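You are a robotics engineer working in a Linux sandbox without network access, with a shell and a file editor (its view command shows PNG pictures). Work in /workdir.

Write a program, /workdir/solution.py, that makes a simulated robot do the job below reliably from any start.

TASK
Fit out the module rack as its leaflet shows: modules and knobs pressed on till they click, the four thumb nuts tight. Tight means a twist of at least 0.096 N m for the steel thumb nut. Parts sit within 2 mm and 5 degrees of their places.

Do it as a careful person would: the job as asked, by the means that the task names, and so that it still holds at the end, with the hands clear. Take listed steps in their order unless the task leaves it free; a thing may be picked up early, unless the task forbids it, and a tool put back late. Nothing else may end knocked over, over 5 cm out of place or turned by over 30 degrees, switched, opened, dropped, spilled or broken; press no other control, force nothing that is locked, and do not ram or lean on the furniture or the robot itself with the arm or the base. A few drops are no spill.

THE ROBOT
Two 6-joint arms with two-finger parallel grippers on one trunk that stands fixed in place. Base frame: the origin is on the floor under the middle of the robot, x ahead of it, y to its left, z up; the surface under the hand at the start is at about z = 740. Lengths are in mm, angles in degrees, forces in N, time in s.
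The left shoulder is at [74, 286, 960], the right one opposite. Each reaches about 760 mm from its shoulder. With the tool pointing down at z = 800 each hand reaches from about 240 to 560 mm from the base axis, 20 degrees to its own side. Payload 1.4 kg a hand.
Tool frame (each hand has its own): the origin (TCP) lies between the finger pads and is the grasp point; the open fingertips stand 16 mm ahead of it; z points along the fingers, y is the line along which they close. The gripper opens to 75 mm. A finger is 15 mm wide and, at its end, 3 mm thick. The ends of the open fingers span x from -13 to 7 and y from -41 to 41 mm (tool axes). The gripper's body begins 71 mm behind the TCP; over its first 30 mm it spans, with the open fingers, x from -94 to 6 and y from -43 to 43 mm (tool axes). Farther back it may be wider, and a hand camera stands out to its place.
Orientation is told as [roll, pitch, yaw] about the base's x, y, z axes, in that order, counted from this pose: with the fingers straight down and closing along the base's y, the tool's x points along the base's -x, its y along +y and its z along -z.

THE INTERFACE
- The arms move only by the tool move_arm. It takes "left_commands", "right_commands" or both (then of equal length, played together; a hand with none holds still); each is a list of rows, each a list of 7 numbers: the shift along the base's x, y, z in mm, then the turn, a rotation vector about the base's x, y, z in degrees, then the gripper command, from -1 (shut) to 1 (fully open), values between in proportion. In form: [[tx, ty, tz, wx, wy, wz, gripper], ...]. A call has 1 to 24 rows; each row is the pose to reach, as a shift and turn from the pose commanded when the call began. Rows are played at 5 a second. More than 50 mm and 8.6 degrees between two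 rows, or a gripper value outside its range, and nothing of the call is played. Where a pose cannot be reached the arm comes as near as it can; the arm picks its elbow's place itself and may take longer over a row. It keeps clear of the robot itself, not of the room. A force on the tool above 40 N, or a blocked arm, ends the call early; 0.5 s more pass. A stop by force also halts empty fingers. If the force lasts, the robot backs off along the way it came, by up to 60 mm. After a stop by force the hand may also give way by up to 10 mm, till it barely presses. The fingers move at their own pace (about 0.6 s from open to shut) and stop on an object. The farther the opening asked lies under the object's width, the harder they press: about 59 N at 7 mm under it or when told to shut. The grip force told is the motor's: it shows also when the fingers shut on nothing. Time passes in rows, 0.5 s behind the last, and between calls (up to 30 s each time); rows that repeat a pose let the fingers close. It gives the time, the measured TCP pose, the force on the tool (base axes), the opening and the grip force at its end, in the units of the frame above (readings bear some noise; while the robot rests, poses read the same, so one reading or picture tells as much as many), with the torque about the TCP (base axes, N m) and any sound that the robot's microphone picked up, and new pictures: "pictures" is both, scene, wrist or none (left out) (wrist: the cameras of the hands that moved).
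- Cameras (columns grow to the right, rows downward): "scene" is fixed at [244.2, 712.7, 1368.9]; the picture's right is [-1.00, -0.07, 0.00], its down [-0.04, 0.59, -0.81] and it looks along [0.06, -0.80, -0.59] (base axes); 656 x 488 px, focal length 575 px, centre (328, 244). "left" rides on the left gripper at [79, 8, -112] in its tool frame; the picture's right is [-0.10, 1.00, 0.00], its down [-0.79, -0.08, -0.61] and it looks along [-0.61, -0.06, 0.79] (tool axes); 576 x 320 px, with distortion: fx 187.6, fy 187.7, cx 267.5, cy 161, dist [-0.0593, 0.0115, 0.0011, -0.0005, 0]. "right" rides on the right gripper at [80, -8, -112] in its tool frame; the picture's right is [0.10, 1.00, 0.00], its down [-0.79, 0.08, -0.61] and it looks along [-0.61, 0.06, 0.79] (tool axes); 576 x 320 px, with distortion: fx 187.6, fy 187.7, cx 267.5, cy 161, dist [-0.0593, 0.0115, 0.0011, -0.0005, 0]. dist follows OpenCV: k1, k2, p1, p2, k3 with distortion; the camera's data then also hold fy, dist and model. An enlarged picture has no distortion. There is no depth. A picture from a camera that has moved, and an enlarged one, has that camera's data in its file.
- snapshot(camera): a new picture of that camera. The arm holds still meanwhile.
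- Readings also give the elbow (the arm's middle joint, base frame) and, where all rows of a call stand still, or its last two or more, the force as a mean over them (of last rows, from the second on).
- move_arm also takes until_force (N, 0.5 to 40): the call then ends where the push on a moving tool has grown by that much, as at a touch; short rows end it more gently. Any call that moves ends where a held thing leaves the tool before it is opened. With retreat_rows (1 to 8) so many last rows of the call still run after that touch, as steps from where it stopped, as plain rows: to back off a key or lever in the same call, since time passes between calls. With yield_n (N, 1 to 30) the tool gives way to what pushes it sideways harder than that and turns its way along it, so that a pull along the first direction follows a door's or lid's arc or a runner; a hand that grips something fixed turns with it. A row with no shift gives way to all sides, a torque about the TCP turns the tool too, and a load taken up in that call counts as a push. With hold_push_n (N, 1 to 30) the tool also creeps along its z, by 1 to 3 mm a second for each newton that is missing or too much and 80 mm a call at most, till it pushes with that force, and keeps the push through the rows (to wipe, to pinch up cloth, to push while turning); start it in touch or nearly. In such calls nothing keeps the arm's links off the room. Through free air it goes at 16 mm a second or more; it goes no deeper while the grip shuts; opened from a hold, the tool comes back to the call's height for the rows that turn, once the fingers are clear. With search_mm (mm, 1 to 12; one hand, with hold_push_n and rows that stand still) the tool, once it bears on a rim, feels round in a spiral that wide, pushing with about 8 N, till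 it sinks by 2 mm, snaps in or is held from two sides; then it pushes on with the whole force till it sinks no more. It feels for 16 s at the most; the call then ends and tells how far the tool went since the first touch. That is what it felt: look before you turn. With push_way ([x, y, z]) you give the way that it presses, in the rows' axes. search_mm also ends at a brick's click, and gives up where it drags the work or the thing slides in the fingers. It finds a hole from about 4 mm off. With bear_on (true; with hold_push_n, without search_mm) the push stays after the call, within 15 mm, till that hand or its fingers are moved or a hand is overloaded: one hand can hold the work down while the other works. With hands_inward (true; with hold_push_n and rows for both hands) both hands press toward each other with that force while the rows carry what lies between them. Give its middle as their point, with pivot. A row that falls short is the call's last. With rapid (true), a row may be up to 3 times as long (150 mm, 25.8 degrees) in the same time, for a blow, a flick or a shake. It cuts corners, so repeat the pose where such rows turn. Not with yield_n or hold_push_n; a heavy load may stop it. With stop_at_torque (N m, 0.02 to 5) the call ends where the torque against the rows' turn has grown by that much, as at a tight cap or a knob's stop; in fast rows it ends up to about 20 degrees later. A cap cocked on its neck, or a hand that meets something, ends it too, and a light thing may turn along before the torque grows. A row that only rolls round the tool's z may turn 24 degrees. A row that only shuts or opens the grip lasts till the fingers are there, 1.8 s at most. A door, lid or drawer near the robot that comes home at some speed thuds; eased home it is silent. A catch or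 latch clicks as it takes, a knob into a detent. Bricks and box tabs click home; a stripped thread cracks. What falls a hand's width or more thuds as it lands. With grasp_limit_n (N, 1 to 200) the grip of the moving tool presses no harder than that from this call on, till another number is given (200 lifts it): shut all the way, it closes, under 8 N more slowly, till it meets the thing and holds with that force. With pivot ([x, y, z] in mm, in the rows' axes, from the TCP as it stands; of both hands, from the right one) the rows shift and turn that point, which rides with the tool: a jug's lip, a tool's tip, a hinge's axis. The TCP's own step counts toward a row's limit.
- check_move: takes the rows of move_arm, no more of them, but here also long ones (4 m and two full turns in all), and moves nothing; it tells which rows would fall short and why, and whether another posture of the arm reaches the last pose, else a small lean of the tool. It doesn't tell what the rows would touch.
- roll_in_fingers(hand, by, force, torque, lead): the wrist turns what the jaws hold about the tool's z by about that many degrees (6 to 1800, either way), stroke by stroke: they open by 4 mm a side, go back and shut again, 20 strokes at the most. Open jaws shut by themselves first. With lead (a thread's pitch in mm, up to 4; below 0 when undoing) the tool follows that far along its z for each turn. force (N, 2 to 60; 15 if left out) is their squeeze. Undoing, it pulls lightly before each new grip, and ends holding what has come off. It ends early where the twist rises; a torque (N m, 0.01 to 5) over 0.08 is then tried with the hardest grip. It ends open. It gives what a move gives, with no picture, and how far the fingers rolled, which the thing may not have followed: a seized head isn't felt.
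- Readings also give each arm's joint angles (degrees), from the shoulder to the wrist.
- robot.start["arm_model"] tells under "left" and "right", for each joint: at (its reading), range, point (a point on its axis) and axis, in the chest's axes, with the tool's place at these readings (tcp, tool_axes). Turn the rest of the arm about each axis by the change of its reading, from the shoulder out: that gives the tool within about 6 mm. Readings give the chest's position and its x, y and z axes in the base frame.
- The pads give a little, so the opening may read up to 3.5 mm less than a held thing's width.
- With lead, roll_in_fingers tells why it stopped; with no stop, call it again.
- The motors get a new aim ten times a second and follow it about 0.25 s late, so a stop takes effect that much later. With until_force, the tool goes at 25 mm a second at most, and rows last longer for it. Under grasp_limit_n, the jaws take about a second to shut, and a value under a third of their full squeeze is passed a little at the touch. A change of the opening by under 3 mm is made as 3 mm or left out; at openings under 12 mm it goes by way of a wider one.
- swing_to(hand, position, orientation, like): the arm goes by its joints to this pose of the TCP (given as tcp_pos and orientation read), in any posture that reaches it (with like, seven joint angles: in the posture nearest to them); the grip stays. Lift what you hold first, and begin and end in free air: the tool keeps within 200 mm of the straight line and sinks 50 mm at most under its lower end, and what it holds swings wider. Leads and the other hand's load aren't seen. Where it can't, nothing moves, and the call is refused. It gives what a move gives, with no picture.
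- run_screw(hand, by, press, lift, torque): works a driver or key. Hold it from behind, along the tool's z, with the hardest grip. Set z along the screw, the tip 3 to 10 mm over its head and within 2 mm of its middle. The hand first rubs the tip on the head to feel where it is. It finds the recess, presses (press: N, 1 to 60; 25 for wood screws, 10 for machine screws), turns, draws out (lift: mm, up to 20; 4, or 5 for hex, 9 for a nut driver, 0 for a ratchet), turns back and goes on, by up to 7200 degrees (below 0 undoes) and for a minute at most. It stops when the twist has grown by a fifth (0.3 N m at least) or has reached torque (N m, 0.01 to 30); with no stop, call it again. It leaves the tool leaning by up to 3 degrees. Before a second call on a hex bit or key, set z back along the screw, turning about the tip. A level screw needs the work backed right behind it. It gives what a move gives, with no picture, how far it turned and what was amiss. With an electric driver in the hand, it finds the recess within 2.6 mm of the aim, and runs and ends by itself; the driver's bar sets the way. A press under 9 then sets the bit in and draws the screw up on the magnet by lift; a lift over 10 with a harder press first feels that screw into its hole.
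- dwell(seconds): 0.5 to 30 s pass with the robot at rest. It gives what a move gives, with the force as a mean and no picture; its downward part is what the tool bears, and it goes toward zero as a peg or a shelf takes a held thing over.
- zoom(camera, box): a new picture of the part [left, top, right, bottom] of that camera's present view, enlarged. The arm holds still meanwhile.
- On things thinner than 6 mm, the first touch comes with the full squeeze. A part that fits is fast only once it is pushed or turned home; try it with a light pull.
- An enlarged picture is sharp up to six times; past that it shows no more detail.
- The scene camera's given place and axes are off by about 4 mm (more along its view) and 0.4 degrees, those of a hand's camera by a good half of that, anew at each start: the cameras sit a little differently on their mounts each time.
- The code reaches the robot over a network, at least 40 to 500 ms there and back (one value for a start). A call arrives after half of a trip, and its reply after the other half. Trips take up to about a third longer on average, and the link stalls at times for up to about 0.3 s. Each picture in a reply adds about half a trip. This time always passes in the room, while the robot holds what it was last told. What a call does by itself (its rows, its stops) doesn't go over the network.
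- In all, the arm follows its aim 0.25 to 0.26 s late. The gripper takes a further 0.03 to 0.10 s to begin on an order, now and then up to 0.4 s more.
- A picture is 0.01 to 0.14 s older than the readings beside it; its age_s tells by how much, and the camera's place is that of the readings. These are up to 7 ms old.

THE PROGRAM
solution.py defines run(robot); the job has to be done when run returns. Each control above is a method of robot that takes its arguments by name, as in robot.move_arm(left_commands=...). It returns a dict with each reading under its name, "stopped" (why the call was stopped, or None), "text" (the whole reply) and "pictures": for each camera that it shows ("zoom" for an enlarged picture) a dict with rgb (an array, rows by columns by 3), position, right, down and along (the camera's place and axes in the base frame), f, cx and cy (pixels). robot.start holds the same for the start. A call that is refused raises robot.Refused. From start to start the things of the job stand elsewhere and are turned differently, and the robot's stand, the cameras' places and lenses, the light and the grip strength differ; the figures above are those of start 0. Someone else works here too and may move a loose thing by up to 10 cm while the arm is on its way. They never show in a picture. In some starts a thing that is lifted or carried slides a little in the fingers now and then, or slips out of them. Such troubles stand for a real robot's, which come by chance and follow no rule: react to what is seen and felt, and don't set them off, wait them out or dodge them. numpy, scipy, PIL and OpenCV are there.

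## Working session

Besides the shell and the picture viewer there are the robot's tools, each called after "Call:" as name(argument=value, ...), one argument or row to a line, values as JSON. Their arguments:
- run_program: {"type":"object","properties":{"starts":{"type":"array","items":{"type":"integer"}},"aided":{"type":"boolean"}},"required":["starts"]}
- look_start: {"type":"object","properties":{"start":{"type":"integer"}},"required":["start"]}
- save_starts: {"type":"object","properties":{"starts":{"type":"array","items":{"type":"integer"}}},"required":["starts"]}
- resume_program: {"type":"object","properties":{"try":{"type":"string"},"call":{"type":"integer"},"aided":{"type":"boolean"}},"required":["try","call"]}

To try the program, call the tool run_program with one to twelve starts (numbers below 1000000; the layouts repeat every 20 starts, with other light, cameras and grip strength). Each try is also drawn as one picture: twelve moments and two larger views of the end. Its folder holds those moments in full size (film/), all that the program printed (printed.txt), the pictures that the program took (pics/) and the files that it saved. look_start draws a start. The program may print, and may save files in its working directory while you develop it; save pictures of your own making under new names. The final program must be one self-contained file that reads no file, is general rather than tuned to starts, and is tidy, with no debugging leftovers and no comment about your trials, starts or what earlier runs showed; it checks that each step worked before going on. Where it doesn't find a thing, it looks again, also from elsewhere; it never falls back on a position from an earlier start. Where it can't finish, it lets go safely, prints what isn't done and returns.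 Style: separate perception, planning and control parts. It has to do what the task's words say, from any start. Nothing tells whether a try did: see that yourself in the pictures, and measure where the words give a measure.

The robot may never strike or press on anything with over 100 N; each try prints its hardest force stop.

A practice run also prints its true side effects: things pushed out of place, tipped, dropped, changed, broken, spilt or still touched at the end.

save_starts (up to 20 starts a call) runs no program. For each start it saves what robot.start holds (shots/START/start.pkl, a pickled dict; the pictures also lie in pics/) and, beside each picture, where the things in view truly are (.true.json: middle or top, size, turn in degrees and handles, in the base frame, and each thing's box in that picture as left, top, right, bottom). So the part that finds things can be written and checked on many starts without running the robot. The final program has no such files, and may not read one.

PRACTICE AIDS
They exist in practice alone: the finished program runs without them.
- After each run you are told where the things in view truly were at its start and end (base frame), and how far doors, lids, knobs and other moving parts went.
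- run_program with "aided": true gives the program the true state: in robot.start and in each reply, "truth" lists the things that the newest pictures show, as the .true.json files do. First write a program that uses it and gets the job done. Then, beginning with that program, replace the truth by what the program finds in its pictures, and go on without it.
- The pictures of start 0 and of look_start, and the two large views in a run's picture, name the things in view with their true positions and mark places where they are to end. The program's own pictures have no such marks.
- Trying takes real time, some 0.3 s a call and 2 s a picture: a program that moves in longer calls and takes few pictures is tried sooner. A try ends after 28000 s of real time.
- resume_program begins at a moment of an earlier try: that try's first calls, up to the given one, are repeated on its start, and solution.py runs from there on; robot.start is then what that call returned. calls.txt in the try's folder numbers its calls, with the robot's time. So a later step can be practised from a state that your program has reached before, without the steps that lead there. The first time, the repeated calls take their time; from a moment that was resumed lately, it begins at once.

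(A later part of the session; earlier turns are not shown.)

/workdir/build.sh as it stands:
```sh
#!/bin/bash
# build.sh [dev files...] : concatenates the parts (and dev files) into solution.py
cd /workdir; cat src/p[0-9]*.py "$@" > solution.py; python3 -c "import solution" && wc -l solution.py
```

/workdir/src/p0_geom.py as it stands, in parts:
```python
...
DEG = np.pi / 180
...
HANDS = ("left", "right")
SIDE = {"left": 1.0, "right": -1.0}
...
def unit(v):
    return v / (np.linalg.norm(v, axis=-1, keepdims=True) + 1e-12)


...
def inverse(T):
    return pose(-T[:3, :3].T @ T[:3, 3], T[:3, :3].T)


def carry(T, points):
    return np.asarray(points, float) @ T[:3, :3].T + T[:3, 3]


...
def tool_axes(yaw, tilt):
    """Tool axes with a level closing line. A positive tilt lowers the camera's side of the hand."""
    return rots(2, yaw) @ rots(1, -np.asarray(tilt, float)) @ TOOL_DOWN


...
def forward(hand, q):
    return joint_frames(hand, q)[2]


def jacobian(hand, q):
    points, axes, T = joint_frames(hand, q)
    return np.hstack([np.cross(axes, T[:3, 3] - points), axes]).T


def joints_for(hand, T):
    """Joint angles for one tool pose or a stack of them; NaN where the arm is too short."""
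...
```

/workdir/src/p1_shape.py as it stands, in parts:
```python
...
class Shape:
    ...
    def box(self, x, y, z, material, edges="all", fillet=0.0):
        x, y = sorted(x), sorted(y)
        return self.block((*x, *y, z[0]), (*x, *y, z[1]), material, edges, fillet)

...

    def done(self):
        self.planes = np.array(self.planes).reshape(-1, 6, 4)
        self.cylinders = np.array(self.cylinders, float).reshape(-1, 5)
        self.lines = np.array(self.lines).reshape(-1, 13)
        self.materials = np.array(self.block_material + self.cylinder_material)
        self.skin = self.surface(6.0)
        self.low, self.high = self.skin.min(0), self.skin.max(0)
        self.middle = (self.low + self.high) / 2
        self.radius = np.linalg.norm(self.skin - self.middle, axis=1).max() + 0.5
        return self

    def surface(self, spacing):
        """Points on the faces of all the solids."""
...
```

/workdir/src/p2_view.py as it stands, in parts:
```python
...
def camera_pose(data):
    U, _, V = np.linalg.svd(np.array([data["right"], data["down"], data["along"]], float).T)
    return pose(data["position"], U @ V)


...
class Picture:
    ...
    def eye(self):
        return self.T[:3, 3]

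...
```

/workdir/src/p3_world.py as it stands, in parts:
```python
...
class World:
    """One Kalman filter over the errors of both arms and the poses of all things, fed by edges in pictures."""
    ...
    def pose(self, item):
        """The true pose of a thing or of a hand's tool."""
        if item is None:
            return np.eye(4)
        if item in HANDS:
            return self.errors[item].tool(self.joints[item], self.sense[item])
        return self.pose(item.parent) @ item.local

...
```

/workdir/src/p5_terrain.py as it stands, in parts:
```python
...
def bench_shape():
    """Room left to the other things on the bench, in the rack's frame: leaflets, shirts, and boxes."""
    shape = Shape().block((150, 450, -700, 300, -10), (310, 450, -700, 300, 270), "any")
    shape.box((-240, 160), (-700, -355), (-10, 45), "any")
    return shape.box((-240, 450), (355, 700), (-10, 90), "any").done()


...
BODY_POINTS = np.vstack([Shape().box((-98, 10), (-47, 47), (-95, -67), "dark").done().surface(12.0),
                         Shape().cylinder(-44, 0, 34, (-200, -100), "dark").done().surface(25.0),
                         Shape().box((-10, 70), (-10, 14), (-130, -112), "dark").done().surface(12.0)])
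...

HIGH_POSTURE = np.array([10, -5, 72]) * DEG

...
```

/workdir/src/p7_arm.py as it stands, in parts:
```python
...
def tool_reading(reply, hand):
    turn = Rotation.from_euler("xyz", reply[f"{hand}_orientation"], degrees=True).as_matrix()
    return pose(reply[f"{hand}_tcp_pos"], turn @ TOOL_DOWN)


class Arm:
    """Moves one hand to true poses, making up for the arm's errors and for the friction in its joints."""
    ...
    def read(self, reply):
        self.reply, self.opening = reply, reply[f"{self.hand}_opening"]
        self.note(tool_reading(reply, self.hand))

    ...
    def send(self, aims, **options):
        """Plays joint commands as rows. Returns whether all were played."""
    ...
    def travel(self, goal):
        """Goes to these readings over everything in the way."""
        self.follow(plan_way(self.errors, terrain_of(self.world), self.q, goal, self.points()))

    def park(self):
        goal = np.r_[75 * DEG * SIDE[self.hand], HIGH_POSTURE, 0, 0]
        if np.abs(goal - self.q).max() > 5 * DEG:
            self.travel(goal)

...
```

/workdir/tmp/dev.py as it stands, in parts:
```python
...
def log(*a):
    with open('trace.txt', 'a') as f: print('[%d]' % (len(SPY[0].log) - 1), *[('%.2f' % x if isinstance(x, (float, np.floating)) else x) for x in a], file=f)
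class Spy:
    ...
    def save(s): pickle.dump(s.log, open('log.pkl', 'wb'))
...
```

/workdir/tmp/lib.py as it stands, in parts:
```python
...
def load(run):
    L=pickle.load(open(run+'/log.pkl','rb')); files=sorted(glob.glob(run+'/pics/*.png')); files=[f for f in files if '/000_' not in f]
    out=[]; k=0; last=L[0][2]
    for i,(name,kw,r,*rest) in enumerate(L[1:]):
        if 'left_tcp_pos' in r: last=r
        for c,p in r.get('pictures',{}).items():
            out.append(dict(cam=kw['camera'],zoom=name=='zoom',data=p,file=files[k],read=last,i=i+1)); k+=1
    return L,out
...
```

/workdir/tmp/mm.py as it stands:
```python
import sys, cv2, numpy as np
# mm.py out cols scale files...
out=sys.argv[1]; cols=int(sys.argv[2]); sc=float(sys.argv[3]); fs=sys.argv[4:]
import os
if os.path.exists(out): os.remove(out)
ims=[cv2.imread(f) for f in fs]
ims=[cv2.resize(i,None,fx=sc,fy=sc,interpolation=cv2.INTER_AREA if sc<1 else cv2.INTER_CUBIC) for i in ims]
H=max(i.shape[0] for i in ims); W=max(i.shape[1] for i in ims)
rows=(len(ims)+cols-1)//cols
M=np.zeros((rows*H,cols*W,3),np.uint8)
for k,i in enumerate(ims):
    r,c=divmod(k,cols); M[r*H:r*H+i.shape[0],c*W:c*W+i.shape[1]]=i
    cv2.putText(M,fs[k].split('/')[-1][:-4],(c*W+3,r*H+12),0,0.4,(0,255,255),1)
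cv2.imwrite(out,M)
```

```bash
cd /workdir && python3 tmp/mm.py tmp/a.png 3 1 $(ls runs/009_start1/pics/*.png | grep -v 000_) $(ls runs/009_start11/pics/*.png | grep -v 000_)
```

```text
(no output)
```

View /workdir/tmp/a.png

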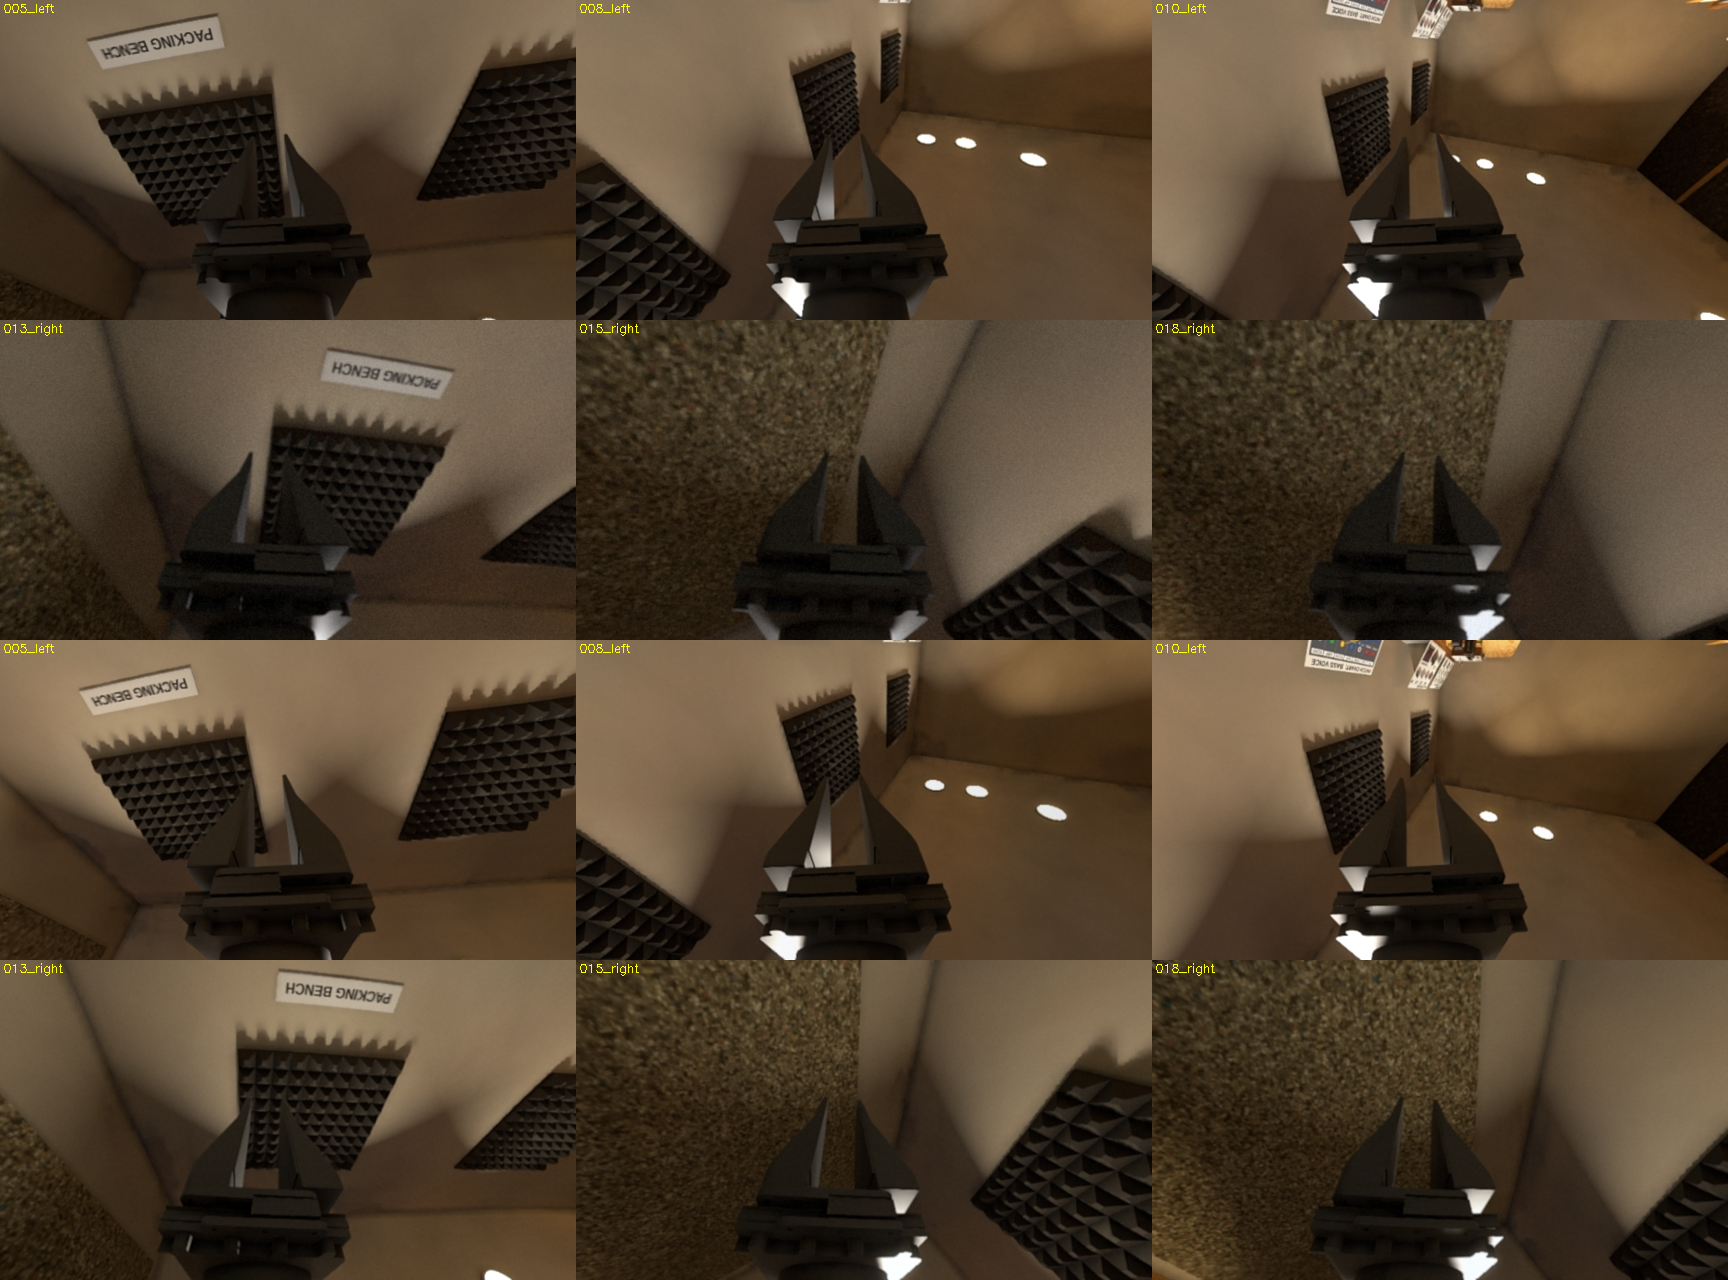

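```bash
cd /workdir && python3 - <<'E'
exec(open('/workdir/tmp/lib.py').read())
def ray(run,name,px):
    d=json.load(open(f'{run}/pics/{name}.json')); K=np.array([[d['f'],0,d['cx']],[0,d['f'],d['cy']],[0,0,1]])
    u=cv2.undistortPoints(np.array([[px]],float),K,np.array(d['dist']))[0,0]; T=camera_pose(d); return T[:3,3],unit(T[:3,:3]@np.r_[u,1])
def meet(rs):
    A=sum(np.eye(3)-np.outer(r,r) for o,r in rs); b=sum((np.eye(3)-np.outer(r,r))@o for o,r in rs); return np.linalg.solve(A,b)
R='runs/009_start1'
print('sign',meet([ray(R,'005_left',(155,42)),ray(R,'013_right',(386,53))]))
o,r=ray(R,'015_right',(380,60)); print(o,r,[o+r*(x-o[0])/r[0] for x in (750,800,850)])
R='runs/009_start11'
print('sign',meet([ray(R,'005_left',(140,50)),ray(R,'013_right',(340,32))]))
o,r=ray(R,'015_right',(347,60)); print(o,r,[o+r*(x-o[0])/r[0] for x in (800,850,900)])
T=forward('right',np.array([-72.6,9.9,-5.7,72.4,0,0])*DEG); print(T[:3,3],carry(T,BODY_POINTS)[:,1].min())
E
```

```text
sign [ 861.67   25.46 1201.13]
[ 293.  -312.7 1169.1] [ 0.85 -0.52  0.07] [array([ 750.  , -589.97, 1204.01]), array([ 800.  , -620.3 , 1207.83]), array([ 850.  , -650.64, 1211.65])]
sign [ 998.07  -84.32 1175.42]
[ 290.3 -313.4 1184.7] [ 0.77 -0.62  0.14] [array([ 800.  , -722.18, 1275.07]), array([ 850.  , -762.28, 1283.93]), array([ 900.  , -802.38, 1292.8 ])]
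[ 157.79 -612.05 1018.01] -702.2565155909878
```

```bash
cd /workdir && python3 - <<'E'
p='src/p5_terrain.py'; s=open(p).read()
s=s.replace('''leaflets, shirts, and boxes."""''','''leaflets, shirts, walls and boxes."""''')
s=s.replace('''    return shape.box((-240, 450), (355, 700)''','''    shape.box((-600, 450), (-850, -650), (-10, 900), "any").box((350, 600), (-700, 800), (-10, 900), "any")
    return shape.box((-240, 450), (355, 700)''')
s=s.replace("HIGH_POSTURE = np.array([10, -5, 72]) * DEG","HIGH_POSTURE = np.array([0, 0, 76]) * DEG\nPARKED = np.array([20, -25, 15, 84, 0, 0]) * DEG")
open(p,'w').write(s)
p='src/p7_arm.py'; s=open(p).read()
s=s.replace("goal = np.r_[75 * DEG * SIDE[self.hand], HIGH_POSTURE, 0, 0]","goal = PARKED * [SIDE[self.hand], 1, 1, 1, 1, 1]")
open(p,'w').write(s)
p='src/p1_shape.py'; s=open(p).read()
s=s.replace("        self.skin = self.surface(6.0)\n","        self.skin = self.surface(spacing)\n").replace("def done(self):","def done(self, spacing=6.0):").replace("\n\n\n\nTABLE_Z","\n\n\nTABLE_Z")
open(p,'w').write(s)
p='src/p5_terrain.py'; s=open(p).read()
s=s.replace('''(-10, 90), "any").done()''','''(-10, 90), "any").done(200)''')
open(p,'w').write(s)
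E
./build.sh tmp/dev.py tmp/e2.py
```

```text
1561 solution.py
```

Call:
run_program(
  starts=[1],
  aided=true,
)

```text
start 1: the program ran to its end; ended at 204 s after 141 calls; force stops 1, the hardest at 43 N; side effects: rack case is still touched; picture: runs/010_start1/film.png
truly, at the start (base frame, mm): red module middle [471.0, -225.0, 786.0], turned -90.0 degrees; large red knob middle [356.0, -131.0, 758.0], turned 89.0 degrees; small red knob middle [311.0, -109.0, 758.0], turned 4.0 degrees; steel thumb nut middle [261.0, -27.0, 756.0], turned 92.0 degrees; blue module middle [471.0, 190.0, 786.0], turned -90.0 degrees; large blue knob middle [283.0, 202.0, 758.0], turned -172.0 degrees; small blue knob middle [342.0, -205.0, 758.0], turned 13.0 degrees; steel thumb nut middle [420.0, 143.0, 756.0], turned -105.0 degrees; yellow module middle [471.0, -150.0, 786.0], turned -90.0 degrees; large yellow knob middle [308.0, -17.0, 758.0], turned 152.0 degrees; small yellow knob middle [419.0, -102.0, 758.0], turned -37.0 degrees; steel thumb nut middle [358.0, -25.0, 756.0], turned -121.0 degrees; green module middle [471.0, 265.0, 786.0], turned -90.0 degrees; large green knob middle [224.0, -140.0, 753.0], turned -50.0 degrees; small green knob middle [388.0, 335.0, 758.0], turned 6.0 degrees; steel thumb nut middle [324.0, -168.0, 756.0], turned -155.0 degrees
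truly, at the end (base frame, mm): red module middle [471.0, -225.0, 786.0], turned -90.0 degrees; large red knob middle [356.0, -131.0, 758.0], turned 89.0 degrees; small red knob middle [311.0, -109.0, 758.0], turned 4.0 degrees; steel thumb nut middle [261.0, -27.0, 756.0], turned 92.0 degrees; blue module middle [461.0, 41.0, 799.0], turned -90.0 degrees; large blue knob middle [440.0, 27.0, 826.0], turned -169.0 degrees; small blue knob middle [342.0, -205.0, 758.0], turned 13.0 degrees; steel thumb nut middle [420.0, 143.0, 756.0], turned -105.0 degrees; yellow module middle [471.0, -150.0, 786.0], turned -90.0 degrees; large yellow knob middle [308.0, -17.0, 758.0], turned 152.0 degrees; small yellow knob middle [419.0, -102.0, 758.0], turned -37.0 degrees; steel thumb nut middle [358.0, -25.0, 756.0], turned -121.0 degrees; green module middle [468.0, 272.0, 786.0], turned -82.0 degrees; large green knob middle [224.0, -140.0, 753.0], turned -50.0 degrees; small green knob middle [388.0, 335.0, 758.0], turned 6.0 degrees; steel thumb nut middle [324.0, -168.0, 756.0], turned -155.0 degrees
```

```bash
cd /workdir && cut -c1-230 runs/010_start1/trace.txt
```

```text
[3]   see l f188 cam [-1.97 -1.32  0.01  0.09 -0.21  0.02] r0.68
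[4]   see l f348 cam [ 1.14 -2.36  1.34  0.49  0.28  0.07] r0.72 b0.45
[6]   see l f188 cam [-0.35 -1.68 -1.92 -0.72  0.52 -0.47] r0.54 b0.72
[7]   see l f347 cam [ 0.7  -0.13  0.35 -0.01  0.16 -0.03] r0.67 b0.64
[10]   see l f188 cam [ 1.47 -1.19 -0.69 -0.42 -0.32  0.1 ] r0.75 b0.65
[11]   see l f346 cam [ 0.67 -0.21  1.15  0.13  0.09 -0.05] r0.75 b0.52
[13]   see l f188 cam [-0.97 -0.93 -1.57  0.06 -0.1   0.16] r0.68 b0.50
[14]   see l f344 cam [-0.22 -0.57  0.11  0.1   0.03 -0.01] r0.76 b0.40
[14] rack [465.81  22.92 750.01]
[16]   see l f352 cam [ 0.48 -0.15  0.91 -0.26 -0.    0.18] r0.83 b0.85
[16] verdict blue module 0.78 0.44 [473.91 192.2  749.67]
[18]   see l f351 cam [0.32 0.01 0.09 0.31 0.12 0.02] r0.70 b0.73 bm0.79
[19] go [8.28] [-1.42  0.04  8.1  -0.37 -0.88 -0.05] F[ 2.6 -0.7  0.9] M[0.06 0.07 0.03] op 44.0 gf 0.1 lag[ 0.39 -0.53 -0.12 -0.23 -0.3   0.31] 
[20]   see l f352 cam [-0.29  0.45 -0.07  0.23 -0.01  0.08] r0.75 b0.68 bm0.77
[24] go [3.34 7.94 2.21 0.56] [ 0.1  -0.4  -0.37  0.09 -0.02 -0.03] F[ 3.7 -0.5 -0.6] M[0.04 0.04 0.02] op 44.0 gf 0.1 lag[-0.12 -0.5   0.44 -0.76 -0.39  0.42] 
[25]   see l f355 cam [ 0.18  0.21 -0.53  0.03 -0.06 -0.02] r0.85 b0.55 bm0.79
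[26] hold F[4.1 0.7 0.1] M[0.02 0.06 0.04] op 25.5 gf 51.9 lag[-0.05 -0.48  0.44 -0.81 -0.48  0.4 ] {'left_mean force': [4.01, -0.52, 0.0], 'right_mean force': [1.37, 0.33, 1.15]}
[26] inhand [ 0.44  0.61 -0.71  0.04  0.16 -0.11]
[27] go [7.] [-0.95  2.53 -6.37  0.01  1.05 -0.15] F[-2.6 -0.6 -4. ] M[ 0.02 -0.07  0.05] op 25.5 gf 51.6 lag[ 0.07 -1.51 -0.4  -0.04 -0.13 -0.08] 
[28]   see l f355 cam [ 0.08 -0.1   0.13  0.07  0.1   0.03] r0.75 b0.71 bm0.81
[28] inhand [ 0.71  1.08 -1.13 -0.95  0.29  0.17]
[30]   see l f355 cam [-0.48  0.19 -0.28 -0.05  0.03 -0.13] r0.77 b0.67 bm0.78
[31] go [4.66] [-1.45  3.68 -2.36  0.57  0.33  0.26] F[ 2.9 -1.7 -0.2] M[-0.06  0.02  0.04] op 25.5 gf 51.6 lag[ 0.45  0.12 -0.26 -0.21  0.16  0.5 ] 
[32]   see l f355 cam [0.37 0.62 0.11 0.12 0.11 0.09] r0.75 b0.71 bm0.79
[38] go [4.69 5.26 7.01 3.53 2.28 2.92] [-0.05 -1.    2.7  -0.25 -0.05  0.35] F[-7.2  4.2 -2.6] M[-0.01 -0.1  -0.02] op 25.5 gf 51.8 lag[ 0.21 -0.12 -0.51 -0.02 -0.48  0.08] 
[39]   see l f355 cam [ 0.35  0.68  0.2  -0.02 -0.06  0.1 ] r0.75 b0.68 bm0.78
[40] go [2.09] [-0.72 -0.17 -1.81  0.41 -0.25 -0.54] F[ 2.2 -0.9 -1. ] M[-0.02  0.03  0.06] op 25.5 gf 52.0 lag[-0.16  0.12 -0.14 -0.31  0.01  0.48] 
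[40] rel [-0.41  0.4  46.16  0.41 -0.25 -0.54]
[41] go [3.13] [ 0.57  0.15  3.06 -0.15  0.06  0.27] F[ 4.3 -1.7  0.2] M[ 0.1   0.04 -0.03] op 25.5 gf 52.0 lag[ 0.33  0.08  0.61 -1.01 -0.77 -0.12] 
[41] rel [ 0.5  -0.08 39.06 -0.15  0.06  0.27]
[42] go [1.8] [-0.4  -0.26 -1.66  0.08 -0.11 -0.51] F[ 6.3 -2.   0.5] M[-0.01  0.1   0.  ] op 25.5 gf 52.3 lag[-0.18  0.16  0.09 -0.46  0.09  0.24] 
[42] rel [-0.27 -0.09 22.33  0.08 -0.11 -0.51]
[43] go [0.84] [ 0.35  0.5   0.14 -0.17  0.24  0.46] F[ 1.4 -1.9  0.3] M[ 0.06  0.06 -0.05] op 25.5 gf 52.2 lag[ 0.24  0.01  0.41 -0.77 -0.5  -0.22] 
[43] rel [ 0.05  0.24 14.18 -0.17  0.24  0.46]
[44] go [1.68] [-0.39  0.36 -1.56  0.07  0.08 -0.31] F[-1.3  2.3 -0.5] M[-0.01  0.06  0.04] op 25.5 gf 52.1 lag[-0.37 -0.05  0.15 -0.52  0.44  0.26] 
[44] rel [-0.49  0.49  6.45  0.07  0.08 -0.31]
[45]   see l f355 cam [-0.47  0.45 -0.21 -0.03 -0.06 -0.12] r0.72 b0.75 bm0.78
[46] push 0 [-0.75  0.85  5.94  0.2  -0.03 -0.43] F[-0.3  0.8 -0.6] M[-0.01  0.08  0.03] op 25.5 gf 51.7 lag[-0.32  0.03  0.46 -0.88  0.29  0.3 ] 
[47] push 1 [-0.63  0.45  5.09  0.19 -0.14 -0.52] F[ 0.8 -0.3  0.1] M[-0.01  0.06  0.04] op 25.5 gf 52.4 lag[-0.26  0.18  0.42 -0.9   0.25  0.25] 
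[48] push 2 [ 0.19  0.12  3.23  0.19 -0.36 -0.52] F[ 0.5  0.6 -0.5] M[-0.02  0.04  0.02] op 25.5 gf 52.0 lag[-0.22  0.21  0.35 -0.69  0.14  0.27] 
[49] push 3 [ 0.2   0.11  2.43  0.19 -0.36 -0.52] F[-0.3  0.5  0.7] M[-0.01  0.12  0.02] op 25.5 gf 52.0 lag[-0.22  0.27  0.51 -0.92  0.14  0.27] 
[50] push 4 [ 0.18  0.04  2.33  0.19 -0.36 -0.55] F[ 3.8 -1.3  2.9] M[0.05 0.14 0.02] op 25.5 gf 51.5 lag[-0.24  0.37  0.79 -1.28  0.14  0.25] 
[51] push 5 [ 0.19  0.04  2.23  0.19 -0.36 -0.55] F[ 3.6 -1.3  3.7] M[0.03 0.19 0.05] op 25.5 gf 51.9 lag[-0.24  0.47  1.04 -1.64  0.14  0.25] 
[52] push 6 [ 0.26  0.05  2.03  0.19 -0.36 -0.53] F[ 3.  -0.4  3.7] M[0.02 0.17 0.03] op 25.5 gf 51.7 lag[-0.23  0.55  1.31 -1.99  0.14  0.26] 
[53] push 7 [ 0.3   0.01  1.83  0.19 -0.36 -0.52] F[2.3 0.6 5.3] M[0.05 0.19 0.05] op 25.5 gf 51.4 lag[-0.22  0.63  1.58 -2.34  0.14  0.27] 
[54] push 8 [ 0.3   0.01  1.83  0.19 -0.36 -0.52] F[ 3.4 -2.3  5.6] M[0.13 0.23 0.01] op 25.5 gf 52.4 lag[-0.22  0.74  1.85 -2.72  0.14  0.27] 
[55] push 9 [ 0.34  0.13  1.04  0.15 -0.59 -0.54] F[ 4.9 -2.5  6.4] M[0.13 0.24 0.04] op 25.5 gf 52.1 lag[-0.19  1.23  1.38 -2.43  0.06  0.26] 
[56] push 10 [ 0.25  0.03  0.85  0.15 -0.59 -0.55] F[ 3.1 -1.2  6.4] M[0.13 0.28 0.04] op 25.5 gf 52.1 lag[-0.18  1.34  1.6  -2.76  0.06  0.27] 
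[57] push 11 [ 0.37  0.13  0.74  0.15 -0.69 -0.55] F[ 4.5 -3.3  8.5] M[0.18 0.29 0.  ] op 25.5 gf 51.9 lag[-0.17  1.55  1.64 -2.94  0.    0.27] 
[58] push 12 [ 0.43 -0.    0.62  0.08 -0.81 -0.59] F[ 4.6 -1.9  8.2] M[0.17 0.35 0.07] op 25.5 gf 51.5 lag[-0.19  1.83  1.58 -3.01  0.04  0.24] 
[59] push 13 [ 0.24  0.12  0.52  0.08 -0.81 -0.58] F[ 4.3 -2.7  9.5] M[0.22 0.34 0.07] op 25.5 gf 51.7 lag[-0.19  1.99  1.72 -3.31  0.04  0.24] 
[60] push 14 [ 0.44  0.01  0.31 -0.02 -1.   -0.61] F[ 4.2 -1.5  9.4] M[0.23 0.33 0.08] op 25.5 gf 51.8 lag[-0.19  2.36  1.46 -3.2   0.02  0.21] 
[61] push 15 [ 0.46 -0.08  0.17 -0.02 -1.01 -0.64] F[ 1.2 -0.6  8.3] M[0.21 0.26 0.06] op 25.5 gf 52.4 lag[-0.21  2.45  1.71 -3.54  0.02  0.2 ] 
[62] push 16 [ 0.47 -0.08  0.09 -0.02 -1.01 -0.64] F[ 1.5 -0.6  9.3] M[0.23 0.31 0.13] op 25.5 gf 51.4 lag[-0.21  2.56  1.96 -3.89  0.02  0.2 ] 
[63] push 17 [ 0.75 -0.3  -0.32 -0.08 -1.12 -0.67] F[ 3.5 -1.7 11. ] M[0.24 0.42 0.08] op 25.5 gf 52.0 lag[-0.22  2.75  2.   -3.98  0.06  0.17] 
[64] push 18 [ 0.68 -0.31 -0.42 -0.08 -1.12 -0.69] F[ 4.2 -2.1 11.9] M[0.24 0.41 0.07] op 25.5 gf 51.9 lag[-0.23  2.87  2.21 -4.32  0.06  0.16] 
[65] push 19 [ 0.98 -0.47 -0.63 -0.21 -1.3  -0.6 ] F[ 3.1 -1.  12.2] M[0.23 0.38 0.1 ] op 25.5 gf 52.6 lag[-0.21  3.21  2.   -4.24  0.02  0.25] 
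[66] push 20 [ 0.98 -0.47 -0.63 -0.21 -1.3  -0.6 ] F[ 3.1 -0.7 13.1] M[0.28 0.4  0.08] op 25.5 gf 51.8 lag[-0.21  3.33  2.26 -4.61  0.02  0.25] 
[67] push 21 [ 0.99 -0.48 -0.79 -0.21 -1.31 -0.6 ] F[ 3.4 -1.2 14.1] M[0.28 0.38 0.11] op 25.5 gf 52.3 lag[-0.21  3.43  2.49 -4.94  0.02  0.25] 
[68]   see l f355 cam [ 0.1   0.31  1.88 -0.02 -0.16 -0.01] r0.70 b0.74 bm0.77
[68] rel [ 1.54  0.04  1.72 -0.23 -1.44 -0.59]
[69] push 0 [ 1.62 -0.07  0.88 -0.2  -1.4  -0.61] F[ 2.3 -0.9 15.4] M[0.27 0.38 0.16] op 25.5 gf 51.7 lag[-0.21  3.56  2.66 -5.16 -0.03  0.24] 
[70] push 1 [ 2.08 -0.35  0.92 -0.33 -1.63 -0.64] F[ 2.9 -1.6 16. ] M[0.31 0.4  0.1 ] op 25.5 gf 51.9 lag[-0.22  3.9   2.45 -5.07 -0.05  0.2 ] 
[71] hold F[ 2.  -0.6 15.2] M[0.28 0.38 0.09] op 25.5 gf 51.3 lag[0. 0. 0. 0. 0. 0.] {'left_mean force': [2.54, -1.16, 15.15], 'right_mean force': [0.74, 0.16, 0.27]}
[72] hold F[ 1.1 -1.4 12.7] M[0.39 0.17 0.15] op 44.4 gf 0.0 lag[ 0.16 -0.1  -0.35  1.26  0.57 -0.11] {'left_mean force': [0.9, -0.97, 13.69], 'right_mean force': [0.66, 0.33, 0.42], 'heard': 'snap'}
[73] go [32.36] [ -0.82  -0.43 -32.35   0.25   0.34  -0.27] F[ 8.1 -5.9 -0.3] M[0.   0.12 0.06] op 44.4 gf 0.1 lag[ 0.32 -2.8  -5.87  6.27  0.35 -0.31] 
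[74]   see l f353 cam [-0.4  -0.37 -1.57  0.03  0.09 -0.04] r0.67 b0.65 bm0.78
[74] rel [ 1.04 -1.16  0.19 -1.31 -0.45 -0.15]
[76]   see l f346 cam [-0.73 -0.03  0.44  0.01  0.11  0.03] b0.86
[77]   see l f697 cam [-0.    0.01 -0.   -0.   -0.    0.  ] 
[77] verdict blue large knob 0.66 0.13 [284.37 201.94 750.04]
[79]   see l f356 cam [-0.67  0.45 -1.23  0.09  0.13 -0.09] b0.80 blk0.83
[80] go [2.04] [ 1.35 -0.01  1.49 -0.18  0.22 -0.22] F[-3.3  1.1  1.4] M[0.11 0.05 0.05] op 35.5 gf 0.1 lag[ 1.17 -6.61 -4.45  9.37 -1.27  0.42] 
[81]   see l f736 cam [ 0.54 -0.66 -0.51 -0.05 -0.1   0.04] blk0.77
[87] go [5.72 7.67 3.63 1.97 6.67 1.36] [ 0.95 -0.07  0.89  0.14 -0.13  0.36] F[-2.4  2.9  1.3] M[-0.02 -0.09 -0.07] op 35.5 gf 0.0 lag[ 1.19 -8.01 -3.55 11.28 -0.8   0.7 ] 
[88]   see l f739 cam [ 0.57  0.19 -0.56  0.02  0.02  0.01] blk0.62
[89] hold F[-2.   0.6  1. ] M[-0.04 -0.06  0.01] op 20.7 gf 52.2 lag[ 1.16 -8.35 -3.2  10.96 -0.73  0.66] {'left_mean force': [-2.83, 1.49, 1.0], 'right_mean force': [0.5, 0.23, 0.15]}
[89] inhand [ 1.43 -0.1  -0.42  0.28 -0.41  0.23]
[90] go [10.33] [-7.61  5.66  4.06  0.16 -0.05 -0.57] F[ 0. -1. -3.] M[-0.03 -0.03  0.02] op 20.7 gf 52.5 lag[ 1.14 -6.96 -5.2  10.42 -0.75  0.52] 
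[91]   see l f739 cam [-0.38  0.05 -0.01  0.01  0.05 -0.04] blk0.51
[91] inhand [ 0.84  0.21 -0.   -0.35 -1.39  0.33]
[93]   see l f357 cam [ 0.48  0.73  0.49 -0.09 -0.11 -0.04] r0.69 b0.39 bm0.80 blk0.67
[94] go [4.19] [ 2.58  1.32 -2.58  1.25  0.94  0.14] F[-6.5  3.7  1.1] M[-0.02  0.12 -0.01] op 20.7 gf 52.5 lag[ 0.3  -0.99 -5.47  4.7  -0.26 -0.4 ] 
[95]   see l f739 cam [-0.59  0.37 -0.12 -0.11 -0.1  -0.11] r0.64 bm0.75 blk0.66
[101] go [2.8  2.9  1.72 1.45 1.23 3.26] [-2.97  0.65 -0.87  0.69  0.34 -0.1 ] F[ 0.5  1.  -1.4] M[-0.09 -0.07  0.02] op 20.7 gf 52.0 lag[ 0.14 -2.76 -5.44  7.45 -0.46 -0.32] 
[102]   see l f739 cam [ 0.13  0.94 -0.8  -0.05 -0.02  0.01] r0.63 bm0.75 blk0.67
[103] push 0 [-4.77  1.42 13.49  0.91  0.62 -0.22] F[ 0.   0.8 -0.2] M[-0.08 -0.07 -0.01] op 20.7 gf 52.1 lag[ 0.32 -2.73 -5.05  6.73 -0.44 -0.34] 
[104] push 1 [-4.75  1.41 13.42  0.91  0.62 -0.22] F[ 3.  -2.1  0.5] M[-0.02  0.05 -0.02] op 20.7 gf 52.1 lag[ 0.32 -2.63 -4.78  6.36 -0.44 -0.34] 
[105] push 2 [-4.81  1.28 13.36  0.9   0.61 -0.22] F[1.4 0.  1.9] M[-0.03  0.05 -0.03] op 20.7 gf 52.1 lag[ 0.34 -2.53 -4.53  6.   -0.44 -0.32] 
[106] push 3 [-5.08  1.35 12.88  0.9   0.61 -0.22] F[ 1.1 -1.2  4. ] M[0.03 0.11 0.  ] op 20.7 gf 52.3 lag[ 0.35 -2.37 -4.46  5.78 -0.45 -0.31] 
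[107] push 4 [-5.09  1.32 12.9   0.91  0.63 -0.23] F[ 1.9 -1.2  2.1] M[ 0.01  0.07 -0.05] op 20.7 gf 52.3 lag[ 0.35 -2.3  -4.1   5.35 -0.45 -0.31] 
[108] push 5 [-4.97  1.11 12.86  0.85  0.53 -0.23] F[ 3.1 -0.6  3.9] M[ 0.04  0.1  -0.04] op 20.7 gf 51.5 lag[ 0.36 -2.11 -4.    5.15 -0.45 -0.3 ] 
[109] push 6 [-5.07  0.93 12.77  0.9   0.51 -0.22] F[ 4.6 -1.5  3.9] M[ 0.05  0.09 -0.04] op 20.7 gf 52.3 lag[ 0.41 -2.03 -3.69  4.77 -0.56 -0.25] 
[110] push 7 [-5.14  0.64 12.65  0.84  0.42 -0.3 ] F[ 4.2 -2.   5.7] M[ 0.03  0.08 -0.02] op 20.7 gf 52.1 lag[ 0.36 -1.82 -3.62  4.59 -0.46 -0.3 ] 
[111] push 8 [-5.06  0.56 12.35  0.79  0.34 -0.3 ] F[ 1.4 -1.5  7.4] M[ 0.04  0.03 -0.04] op 20.7 gf 52.3 lag[ 0.35 -1.65 -3.54  4.43 -0.47 -0.31] 
[112] push 9 [-5.03  0.55 12.35  0.74  0.26 -0.3 ] F[ 4.  -2.5  7.4] M[ 0.09  0.1  -0.02] op 20.7 gf 52.2 lag[ 0.36 -1.43 -3.45  4.23 -0.47 -0.31] 
[113] push 10 [-4.97  0.53 12.24  0.74  0.27 -0.29] F[ 1.8 -0.5  7.1] M[0.03 0.06 0.02] op 20.7 gf 51.5 lag[ 0.36 -1.37 -3.12  3.84 -0.47 -0.3 ] 
[114] push 11 [-4.63  0.51 12.17  0.7   0.17 -0.3 ] F[ 4.  -2.4  8.8] M[ 0.12  0.07 -0.01] op 20.7 gf 52.0 lag[ 0.43 -1.21 -2.95  3.6  -0.58 -0.33] 
[115] push 12 [-4.61  0.37 11.96  0.71  0.18 -0.3 ] F[ 4.4 -2.2  8.6] M[ 0.08  0.06 -0.02] op 20.7 gf 52.3 lag[ 0.45 -1.17 -2.61  3.22 -0.58 -0.32] 
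[116] push 13 [-4.39  0.16 11.96  0.65  0.09 -0.32] F[ 2.7 -1.   8. ] M[ 0.07  0.05 -0.04] op 20.7 gf 51.9 lag[ 0.43 -1.   -2.45  2.99 -0.58 -0.33] 
[117] push 14 [-4.34 -0.   11.76  0.61  0.   -0.35] F[ 3.6 -1.9  9.4] M[ 0.06  0.06 -0.03] op 20.7 gf 51.6 lag[ 0.41 -0.82 -2.34  2.8  -0.59 -0.35] 
[118] push 15 [-4.01 -0.21 11.75  0.56 -0.09 -0.28] F[ 3.7 -2.1 11.7] M[0.15 0.09 0.01] op 20.7 gf 52.2 lag[ 0.41 -0.69 -2.11  2.54 -0.61 -0.26] 
[119] push 16 [-3.85 -0.04 11.69  0.58 -0.08 -0.3 ] F[ 0.7 -0.2 10.2] M[0.07 0.07 0.01] op 20.7 gf 51.6 lag[ 0.45 -0.63 -1.74  2.12 -0.6  -0.32] 
[120] push 17 [-3.66 -0.57 11.66  0.51 -0.17 -0.31] F[ 1.7 -0.9 11.9] M[0.11 0.07 0.02] op 20.7 gf 51.9 lag[ 0.39 -0.5  -1.54  1.88 -0.61 -0.28] 
[121] push 18 [-3.37 -0.4  11.45  0.41 -0.34 -0.3 ] F[ 1.9 -1.9 12.5] M[ 0.16  0.09 -0.02] op 20.7 gf 52.3 lag[ 0.45 -0.2  -1.65  1.89 -0.62 -0.32] 
[122] push 19 [-3.12 -1.01 11.25  0.37 -0.42 -0.32] F[ 3.6 -1.8 13.1] M[0.17 0.07 0.06] op 20.7 gf 52.1 lag[ 0.39 -0.15 -1.32  1.61 -0.63 -0.29] 
[123] push 20 [-2.95 -0.89 11.08  0.39 -0.41 -0.35] F[ 0.3  1.7 12.7] M[ 0.15  0.08 -0.05] op 20.7 gf 51.8 lag[ 0.41 -0.11 -0.94  1.19 -0.62 -0.36] 
[124] push 21 [-2.58 -1.14 11.08  0.32 -0.51 -0.36] F[-0.6  0.8 12.9] M[ 0.13  0.08 -0.03] op 20.7 gf 52.3 lag[ 0.41  0.04 -0.77  0.97 -0.62 -0.36] 
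[125] push 22 [-2.43 -1.46 10.88  0.27 -0.61 -0.33] F[ 1.7 -0.7 14.4] M[0.2  0.1  0.04] op 20.7 gf 52.0 lag[ 0.38  0.2  -0.64  0.78 -0.64 -0.29] 
[126] push 23 [-2.21 -1.78 10.71  0.1  -0.85 -0.36] F[ 2.9 -1.9 17. ] M[ 0.2   0.1  -0.04] op 20.7 gf 52.1 lag[ 0.36  0.56 -0.84  0.92 -0.56 -0.32] 
[127] push 24 [-1.89 -1.82 10.41  0.05 -0.93 -0.33] F[-1.   1.6 15. ] M[ 0.18  0.13 -0.01] op 20.7 gf 51.9 lag[ 0.39  0.7  -0.69  0.73 -0.57 -0.29] 
[128]   see l f739 cam [-0.32  0.16  1.84 -0.18 -0.16 -0.06] r0.61 bm0.74 blk0.67
[128] rel [-1.79 -1.83 12.73 -0.03 -1.09 -0.3 ]
[129] hold F[-0.2 -0.8 16.1] M[ 0.21  0.1  -0.02] op 20.7 gf 51.9 lag[-0.05  0.03  0.01  0.08  0.09 -0.03] {'left_mean force': [0.22, 0.08, 16.3], 'right_mean force': [0.75, 0.07, -0.15]}
[130] hold F[-3.5  2.7  9. ] M[ 0.12 -0.03  0.  ] op 35.5 gf 0.2 lag[-0.09 -1.15 -1.64  3.02  0.17  0.03] {'left_mean force': [-2.63, 1.36, 10.04], 'right_mean force': [0.42, 0.21, 0.03]}
[131] go [5.68] [-2.02  4.76 -1.83  0.39  1.39  0.42] F[-0.7 -0.9 -2.6] M[ 0.   -0.05  0.04] op 35.5 gf 0.1 lag[ 0.07 -3.12 -6.27  6.24  0.1   0.37] 
[132]   see l f734 cam [-0.45  0.38 -1.16 -0.1   0.04  0.01] r0.63 bm0.74 blk0.19
[132] rel [-0.31 -3.53 -3.02 -0.22 -1.32 -0.29]
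[134]   see l f349 cam [-0.32 -0.94 -0.67  0.27  0.25  0.08] r0.81 b0.49
[135]   see l f682 cam [-0.17 -0.    0.12 -0.   -0.    0.  ] r0.82
[135] verdict thumb nut 0.69 0.08 [422.45 145.27 750.07]
[137]   see l f354 cam [ 0.64  0.31  0.61 -0.03 -0.08  0.09] r0.59 b0.85 tn0.69
[138] go [25.12] [ 5.62  1.19 24.45 -0.27 -0.29 -0.36] F[ 2.6  0.5 12.6] M[-0.19  0.03 -0.01] op 32.6 gf 0.1 lag[-0.04 -1.71  0.15  0.77 -1.6   0.03] 
[139]   see l f732 cam [ 0.27  0.62 -0.27 -0.03 -0.14  0.09] r0.36 tn0.40
[141] Traceback (most recent call last):
  File "solution.py", line 1552, in run
    G=inverse(world.pose(n))@pose(world.pose(n)[:3,3]+18*EZ,tool_axes(-40*DEG,0)); pick(scout,arm,n,G,18.3,14)
                                                                                   ~~~~^^^^^^^^^^^^^^^^^^^^^^^
  File "solution.py", line 1505, in pick
    go(arm,goal(),pace=6,within=.8); scout.look_at(arm,thing,z)
    ~~^^^^^^^^^^^^^^^^^^^^^^^^^^^^^
  File "solution.py", line 1496, in go
    arm.follow(arm.line_to(T),share=.85); e.append(arm.miss(T))
    ~~~~~~~~~~^^^^^^^^^^^^^^^^^^^^^^^^^^
  File "solution.py", line 1283, in follow
    raise Setback(f"the {self.hand} arm was stopped on its way")
<run_path>.Setback: the left arm was stopped on its way
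```

```bash
cd /workdir && cat > tmp/e3.py <<'E'
def run(robot):
    spy=Spy(robot); rec=[]
    try:
        world=World({h:inverse(tool_reading(robot.start,h))@camera_pose(robot.start['pictures'][h]) for h in HANDS})
        arms={h:Arm(spy,world,h) for h in HANDS}; arms['right'].park(); arm=arms['left']
        for T in (pose((460,40,900),tool_axes(-20*DEG,12*DEG)),pose((300,250,880),tool_axes(20*DEG,0))):
            q0=joints_for('left',T); arm.travel(q0)
            sg=np.array([1,1,-1,1,1,1])
            for step,amp,rows in ((.1,1.6,1),(.4,2,1),(.4,2,3)):
                n=int(round(amp/step))
                for v in np.r_[np.arange(0,n),np.arange(n,-n,-1),np.arange(-n,1)]*step:
                    arm.send([q0+v*DEG*sg]*rows); r=arm.reply
                    rec.append((arm.aim/DEG,arm.q/DEG,r['left_contact_force'],r['left_moment'],step,rows))
        pickle.dump(rec,open('rec.pkl','wb'))
    except Exception: log(traceback.format_exc())
    finally: spy.save()
E
./build.sh tmp/dev.py tmp/e3.py
cat > tmp/plot.py <<'E'
import numpy as np, cv2
def plots(panels,cols,path='/workdir/tmp/a.png',W=420,H=260):
    ims=[]; C=[(200,0,0),(0,0,220),(0,150,0),(0,140,220),(180,0,180),(90,90,90)]
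    for title,series in panels:
        im=np.full((H,W,3),255,np.uint8); X=np.concatenate([s[0] for s in series]); Y=np.concatenate([s[1] for s in series])
        x0,x1,y0,y1=X.min(),X.max()+1e-9,Y.min(),Y.max()+1e-9
        f=lambda x,y:(int(45+(x-x0)/(x1-x0)*(W-55)),int(H-20-(y-y0)/(y1-y0)*(H-40)))
        for v in np.linspace(y0,y1,5): cv2.line(im,f(x0,v),f(x1,v),(225,)*3); cv2.putText(im,'%.2f'%v,(0,f(x0,v)[1]+4),0,.38,(0,0,0))
        for v in np.linspace(x0,x1,5): cv2.putText(im,'%.1f'%v,(f(v,y0)[0]-18,H-4),0,.38,(0,0,0))
        for k,s in enumerate(series):
            p=np.array([f(x,y) for x,y in zip(s[0],s[1])])
            if len(s)<3: cv2.polylines(im,[p],False,C[k%6],1,cv2.LINE_AA)
            for a in p: cv2.circle(im,tuple(int(v) for v in a),2,C[k%6],-1)
        cv2.putText(im,title,(50,12),0,.45,(0,0,0)); ims.append(im)
    while len(ims)%cols: ims.append(ims[0]*0+255)
    cv2.imwrite(path,np.vstack([np.hstack(ims[i:i+cols]) for i in range(0,len(ims),cols)]))
E
```

```text
1487 solution.py
```

Call:
run_program(
  starts=[1],
  aided=true,
)

```text
start 1: the program ran to its end; ended at 239 s after 217 calls; force stops 0; side effects: none; picture: runs/011_start1/film.png
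truly, at the start (base frame, mm): red module middle [471.0, -225.0, 786.0], turned -90.0 degrees; large red knob middle [356.0, -131.0, 758.0], turned 89.0 degrees; small red knob middle [311.0, -109.0, 758.0], turned 4.0 degrees; steel thumb nut middle [261.0, -27.0, 756.0], turned 92.0 degrees; blue module middle [471.0, 190.0, 786.0], turned -90.0 degrees; large blue knob middle [283.0, 202.0, 758.0], turned -172.0 degrees; small blue knob middle [342.0, -205.0, 758.0], turned 13.0 degrees; steel thumb nut middle [420.0, 143.0, 756.0], turned -105.0 degrees; yellow module middle [471.0, -150.0, 786.0], turned -90.0 degrees; large yellow knob middle [308.0, -17.0, 758.0], turned 152.0 degrees; small yellow knob middle [419.0, -102.0, 758.0], turned -37.0 degrees; steel thumb nut middle [358.0, -25.0, 756.0], turned -121.0 degrees; green module middle [471.0, 265.0, 786.0], turned -90.0 degrees; large green knob middle [224.0, -140.0, 753.0], turned -50.0 degrees; small green knob middle [388.0, 335.0, 758.0], turned 6.0 degrees; steel thumb nut middle [324.0, -168.0, 756.0], turned -155.0 degrees
truly, at the end (base frame, mm): red module middle [471.0, -225.0, 786.0], turned -90.0 degrees; large red knob middle [356.0, -131.0, 758.0], turned 89.0 degrees; small red knob middle [311.0, -109.0, 758.0], turned 4.0 degrees; steel thumb nut middle [261.0, -27.0, 756.0], turned 92.0 degrees; blue module middle [471.0, 190.0, 786.0], turned -90.0 degrees; large blue knob middle [283.0, 202.0, 758.0], turned -172.0 degrees; small blue knob middle [342.0, -205.0, 758.0], turned 13.0 degrees; steel thumb nut middle [420.0, 143.0, 756.0], turned -105.0 degrees; yellow module middle [471.0, -150.0, 786.0], turned -90.0 degrees; large yellow knob middle [308.0, -17.0, 758.0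], turned 152.0 degrees; small yellow knob middle [419.0, -102.0, 758.0], turned -37.0 degrees; steel thumb nut middle [358.0, -25.0, 756.0], turned -121.0 degrees; green module middle [471.0, 265.0, 786.0], turned -90.0 degrees; large green knob middle [224.0, -140.0, 753.0], turned -50.0 degrees; small green knob middle [388.0, 335.0, 758.0], turned 6.0 degrees; steel thumb nut middle [324.0, -168.0, 756.0], turned -155.0 degrees
```

```bash
cd /workdir && python3 - <<'E'
exec(open('/workdir/tmp/lib.py').read()); exec(open('/workdir/tmp/plot.py').read())
rec=pickle.load(open('runs/011_start1/rec.pkl','rb')); n=len(rec)//2; P=[]
for part in (rec[:n],rec[n:]):
    A=np.array([r[0] for r in part]); Q=np.array([r[1] for r in part]); kind=np.array([r[4]*10+r[5]*100 for r in part]).round()
    for j in range(6): P.append((f'J{j+1} q vs aim',[(A[kind==k,j]-A[0,j],Q[kind==k,j]-A[0,j]) for k in (101,104,304)]))
    tau=np.array([jacobian('left',r[1]*DEG).T@np.r_[np.array(r[2])/1000,r[3]] for r in part])
    print('K',[np.polyfit((A-Q)[:,j],tau[:,j],1).round(2) for j in range(6)])
plots(P,3,W=500,H=270)
E
```

```text
K [array([-0.74,  0.  ]), array([0.65, 0.35]), array([-1.35,  0.34]), array([1.35, 0.23]), array([-0.24, -0.01]), array([-0.09, -0.01])]
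K [array([-0.75,  0.06]), array([0.48, 0.1 ]), array([-1.92,  0.13]), array([1.36, 0.18]), array([-0.33,  0.01]), array([-0.01,  0.  ])]
```

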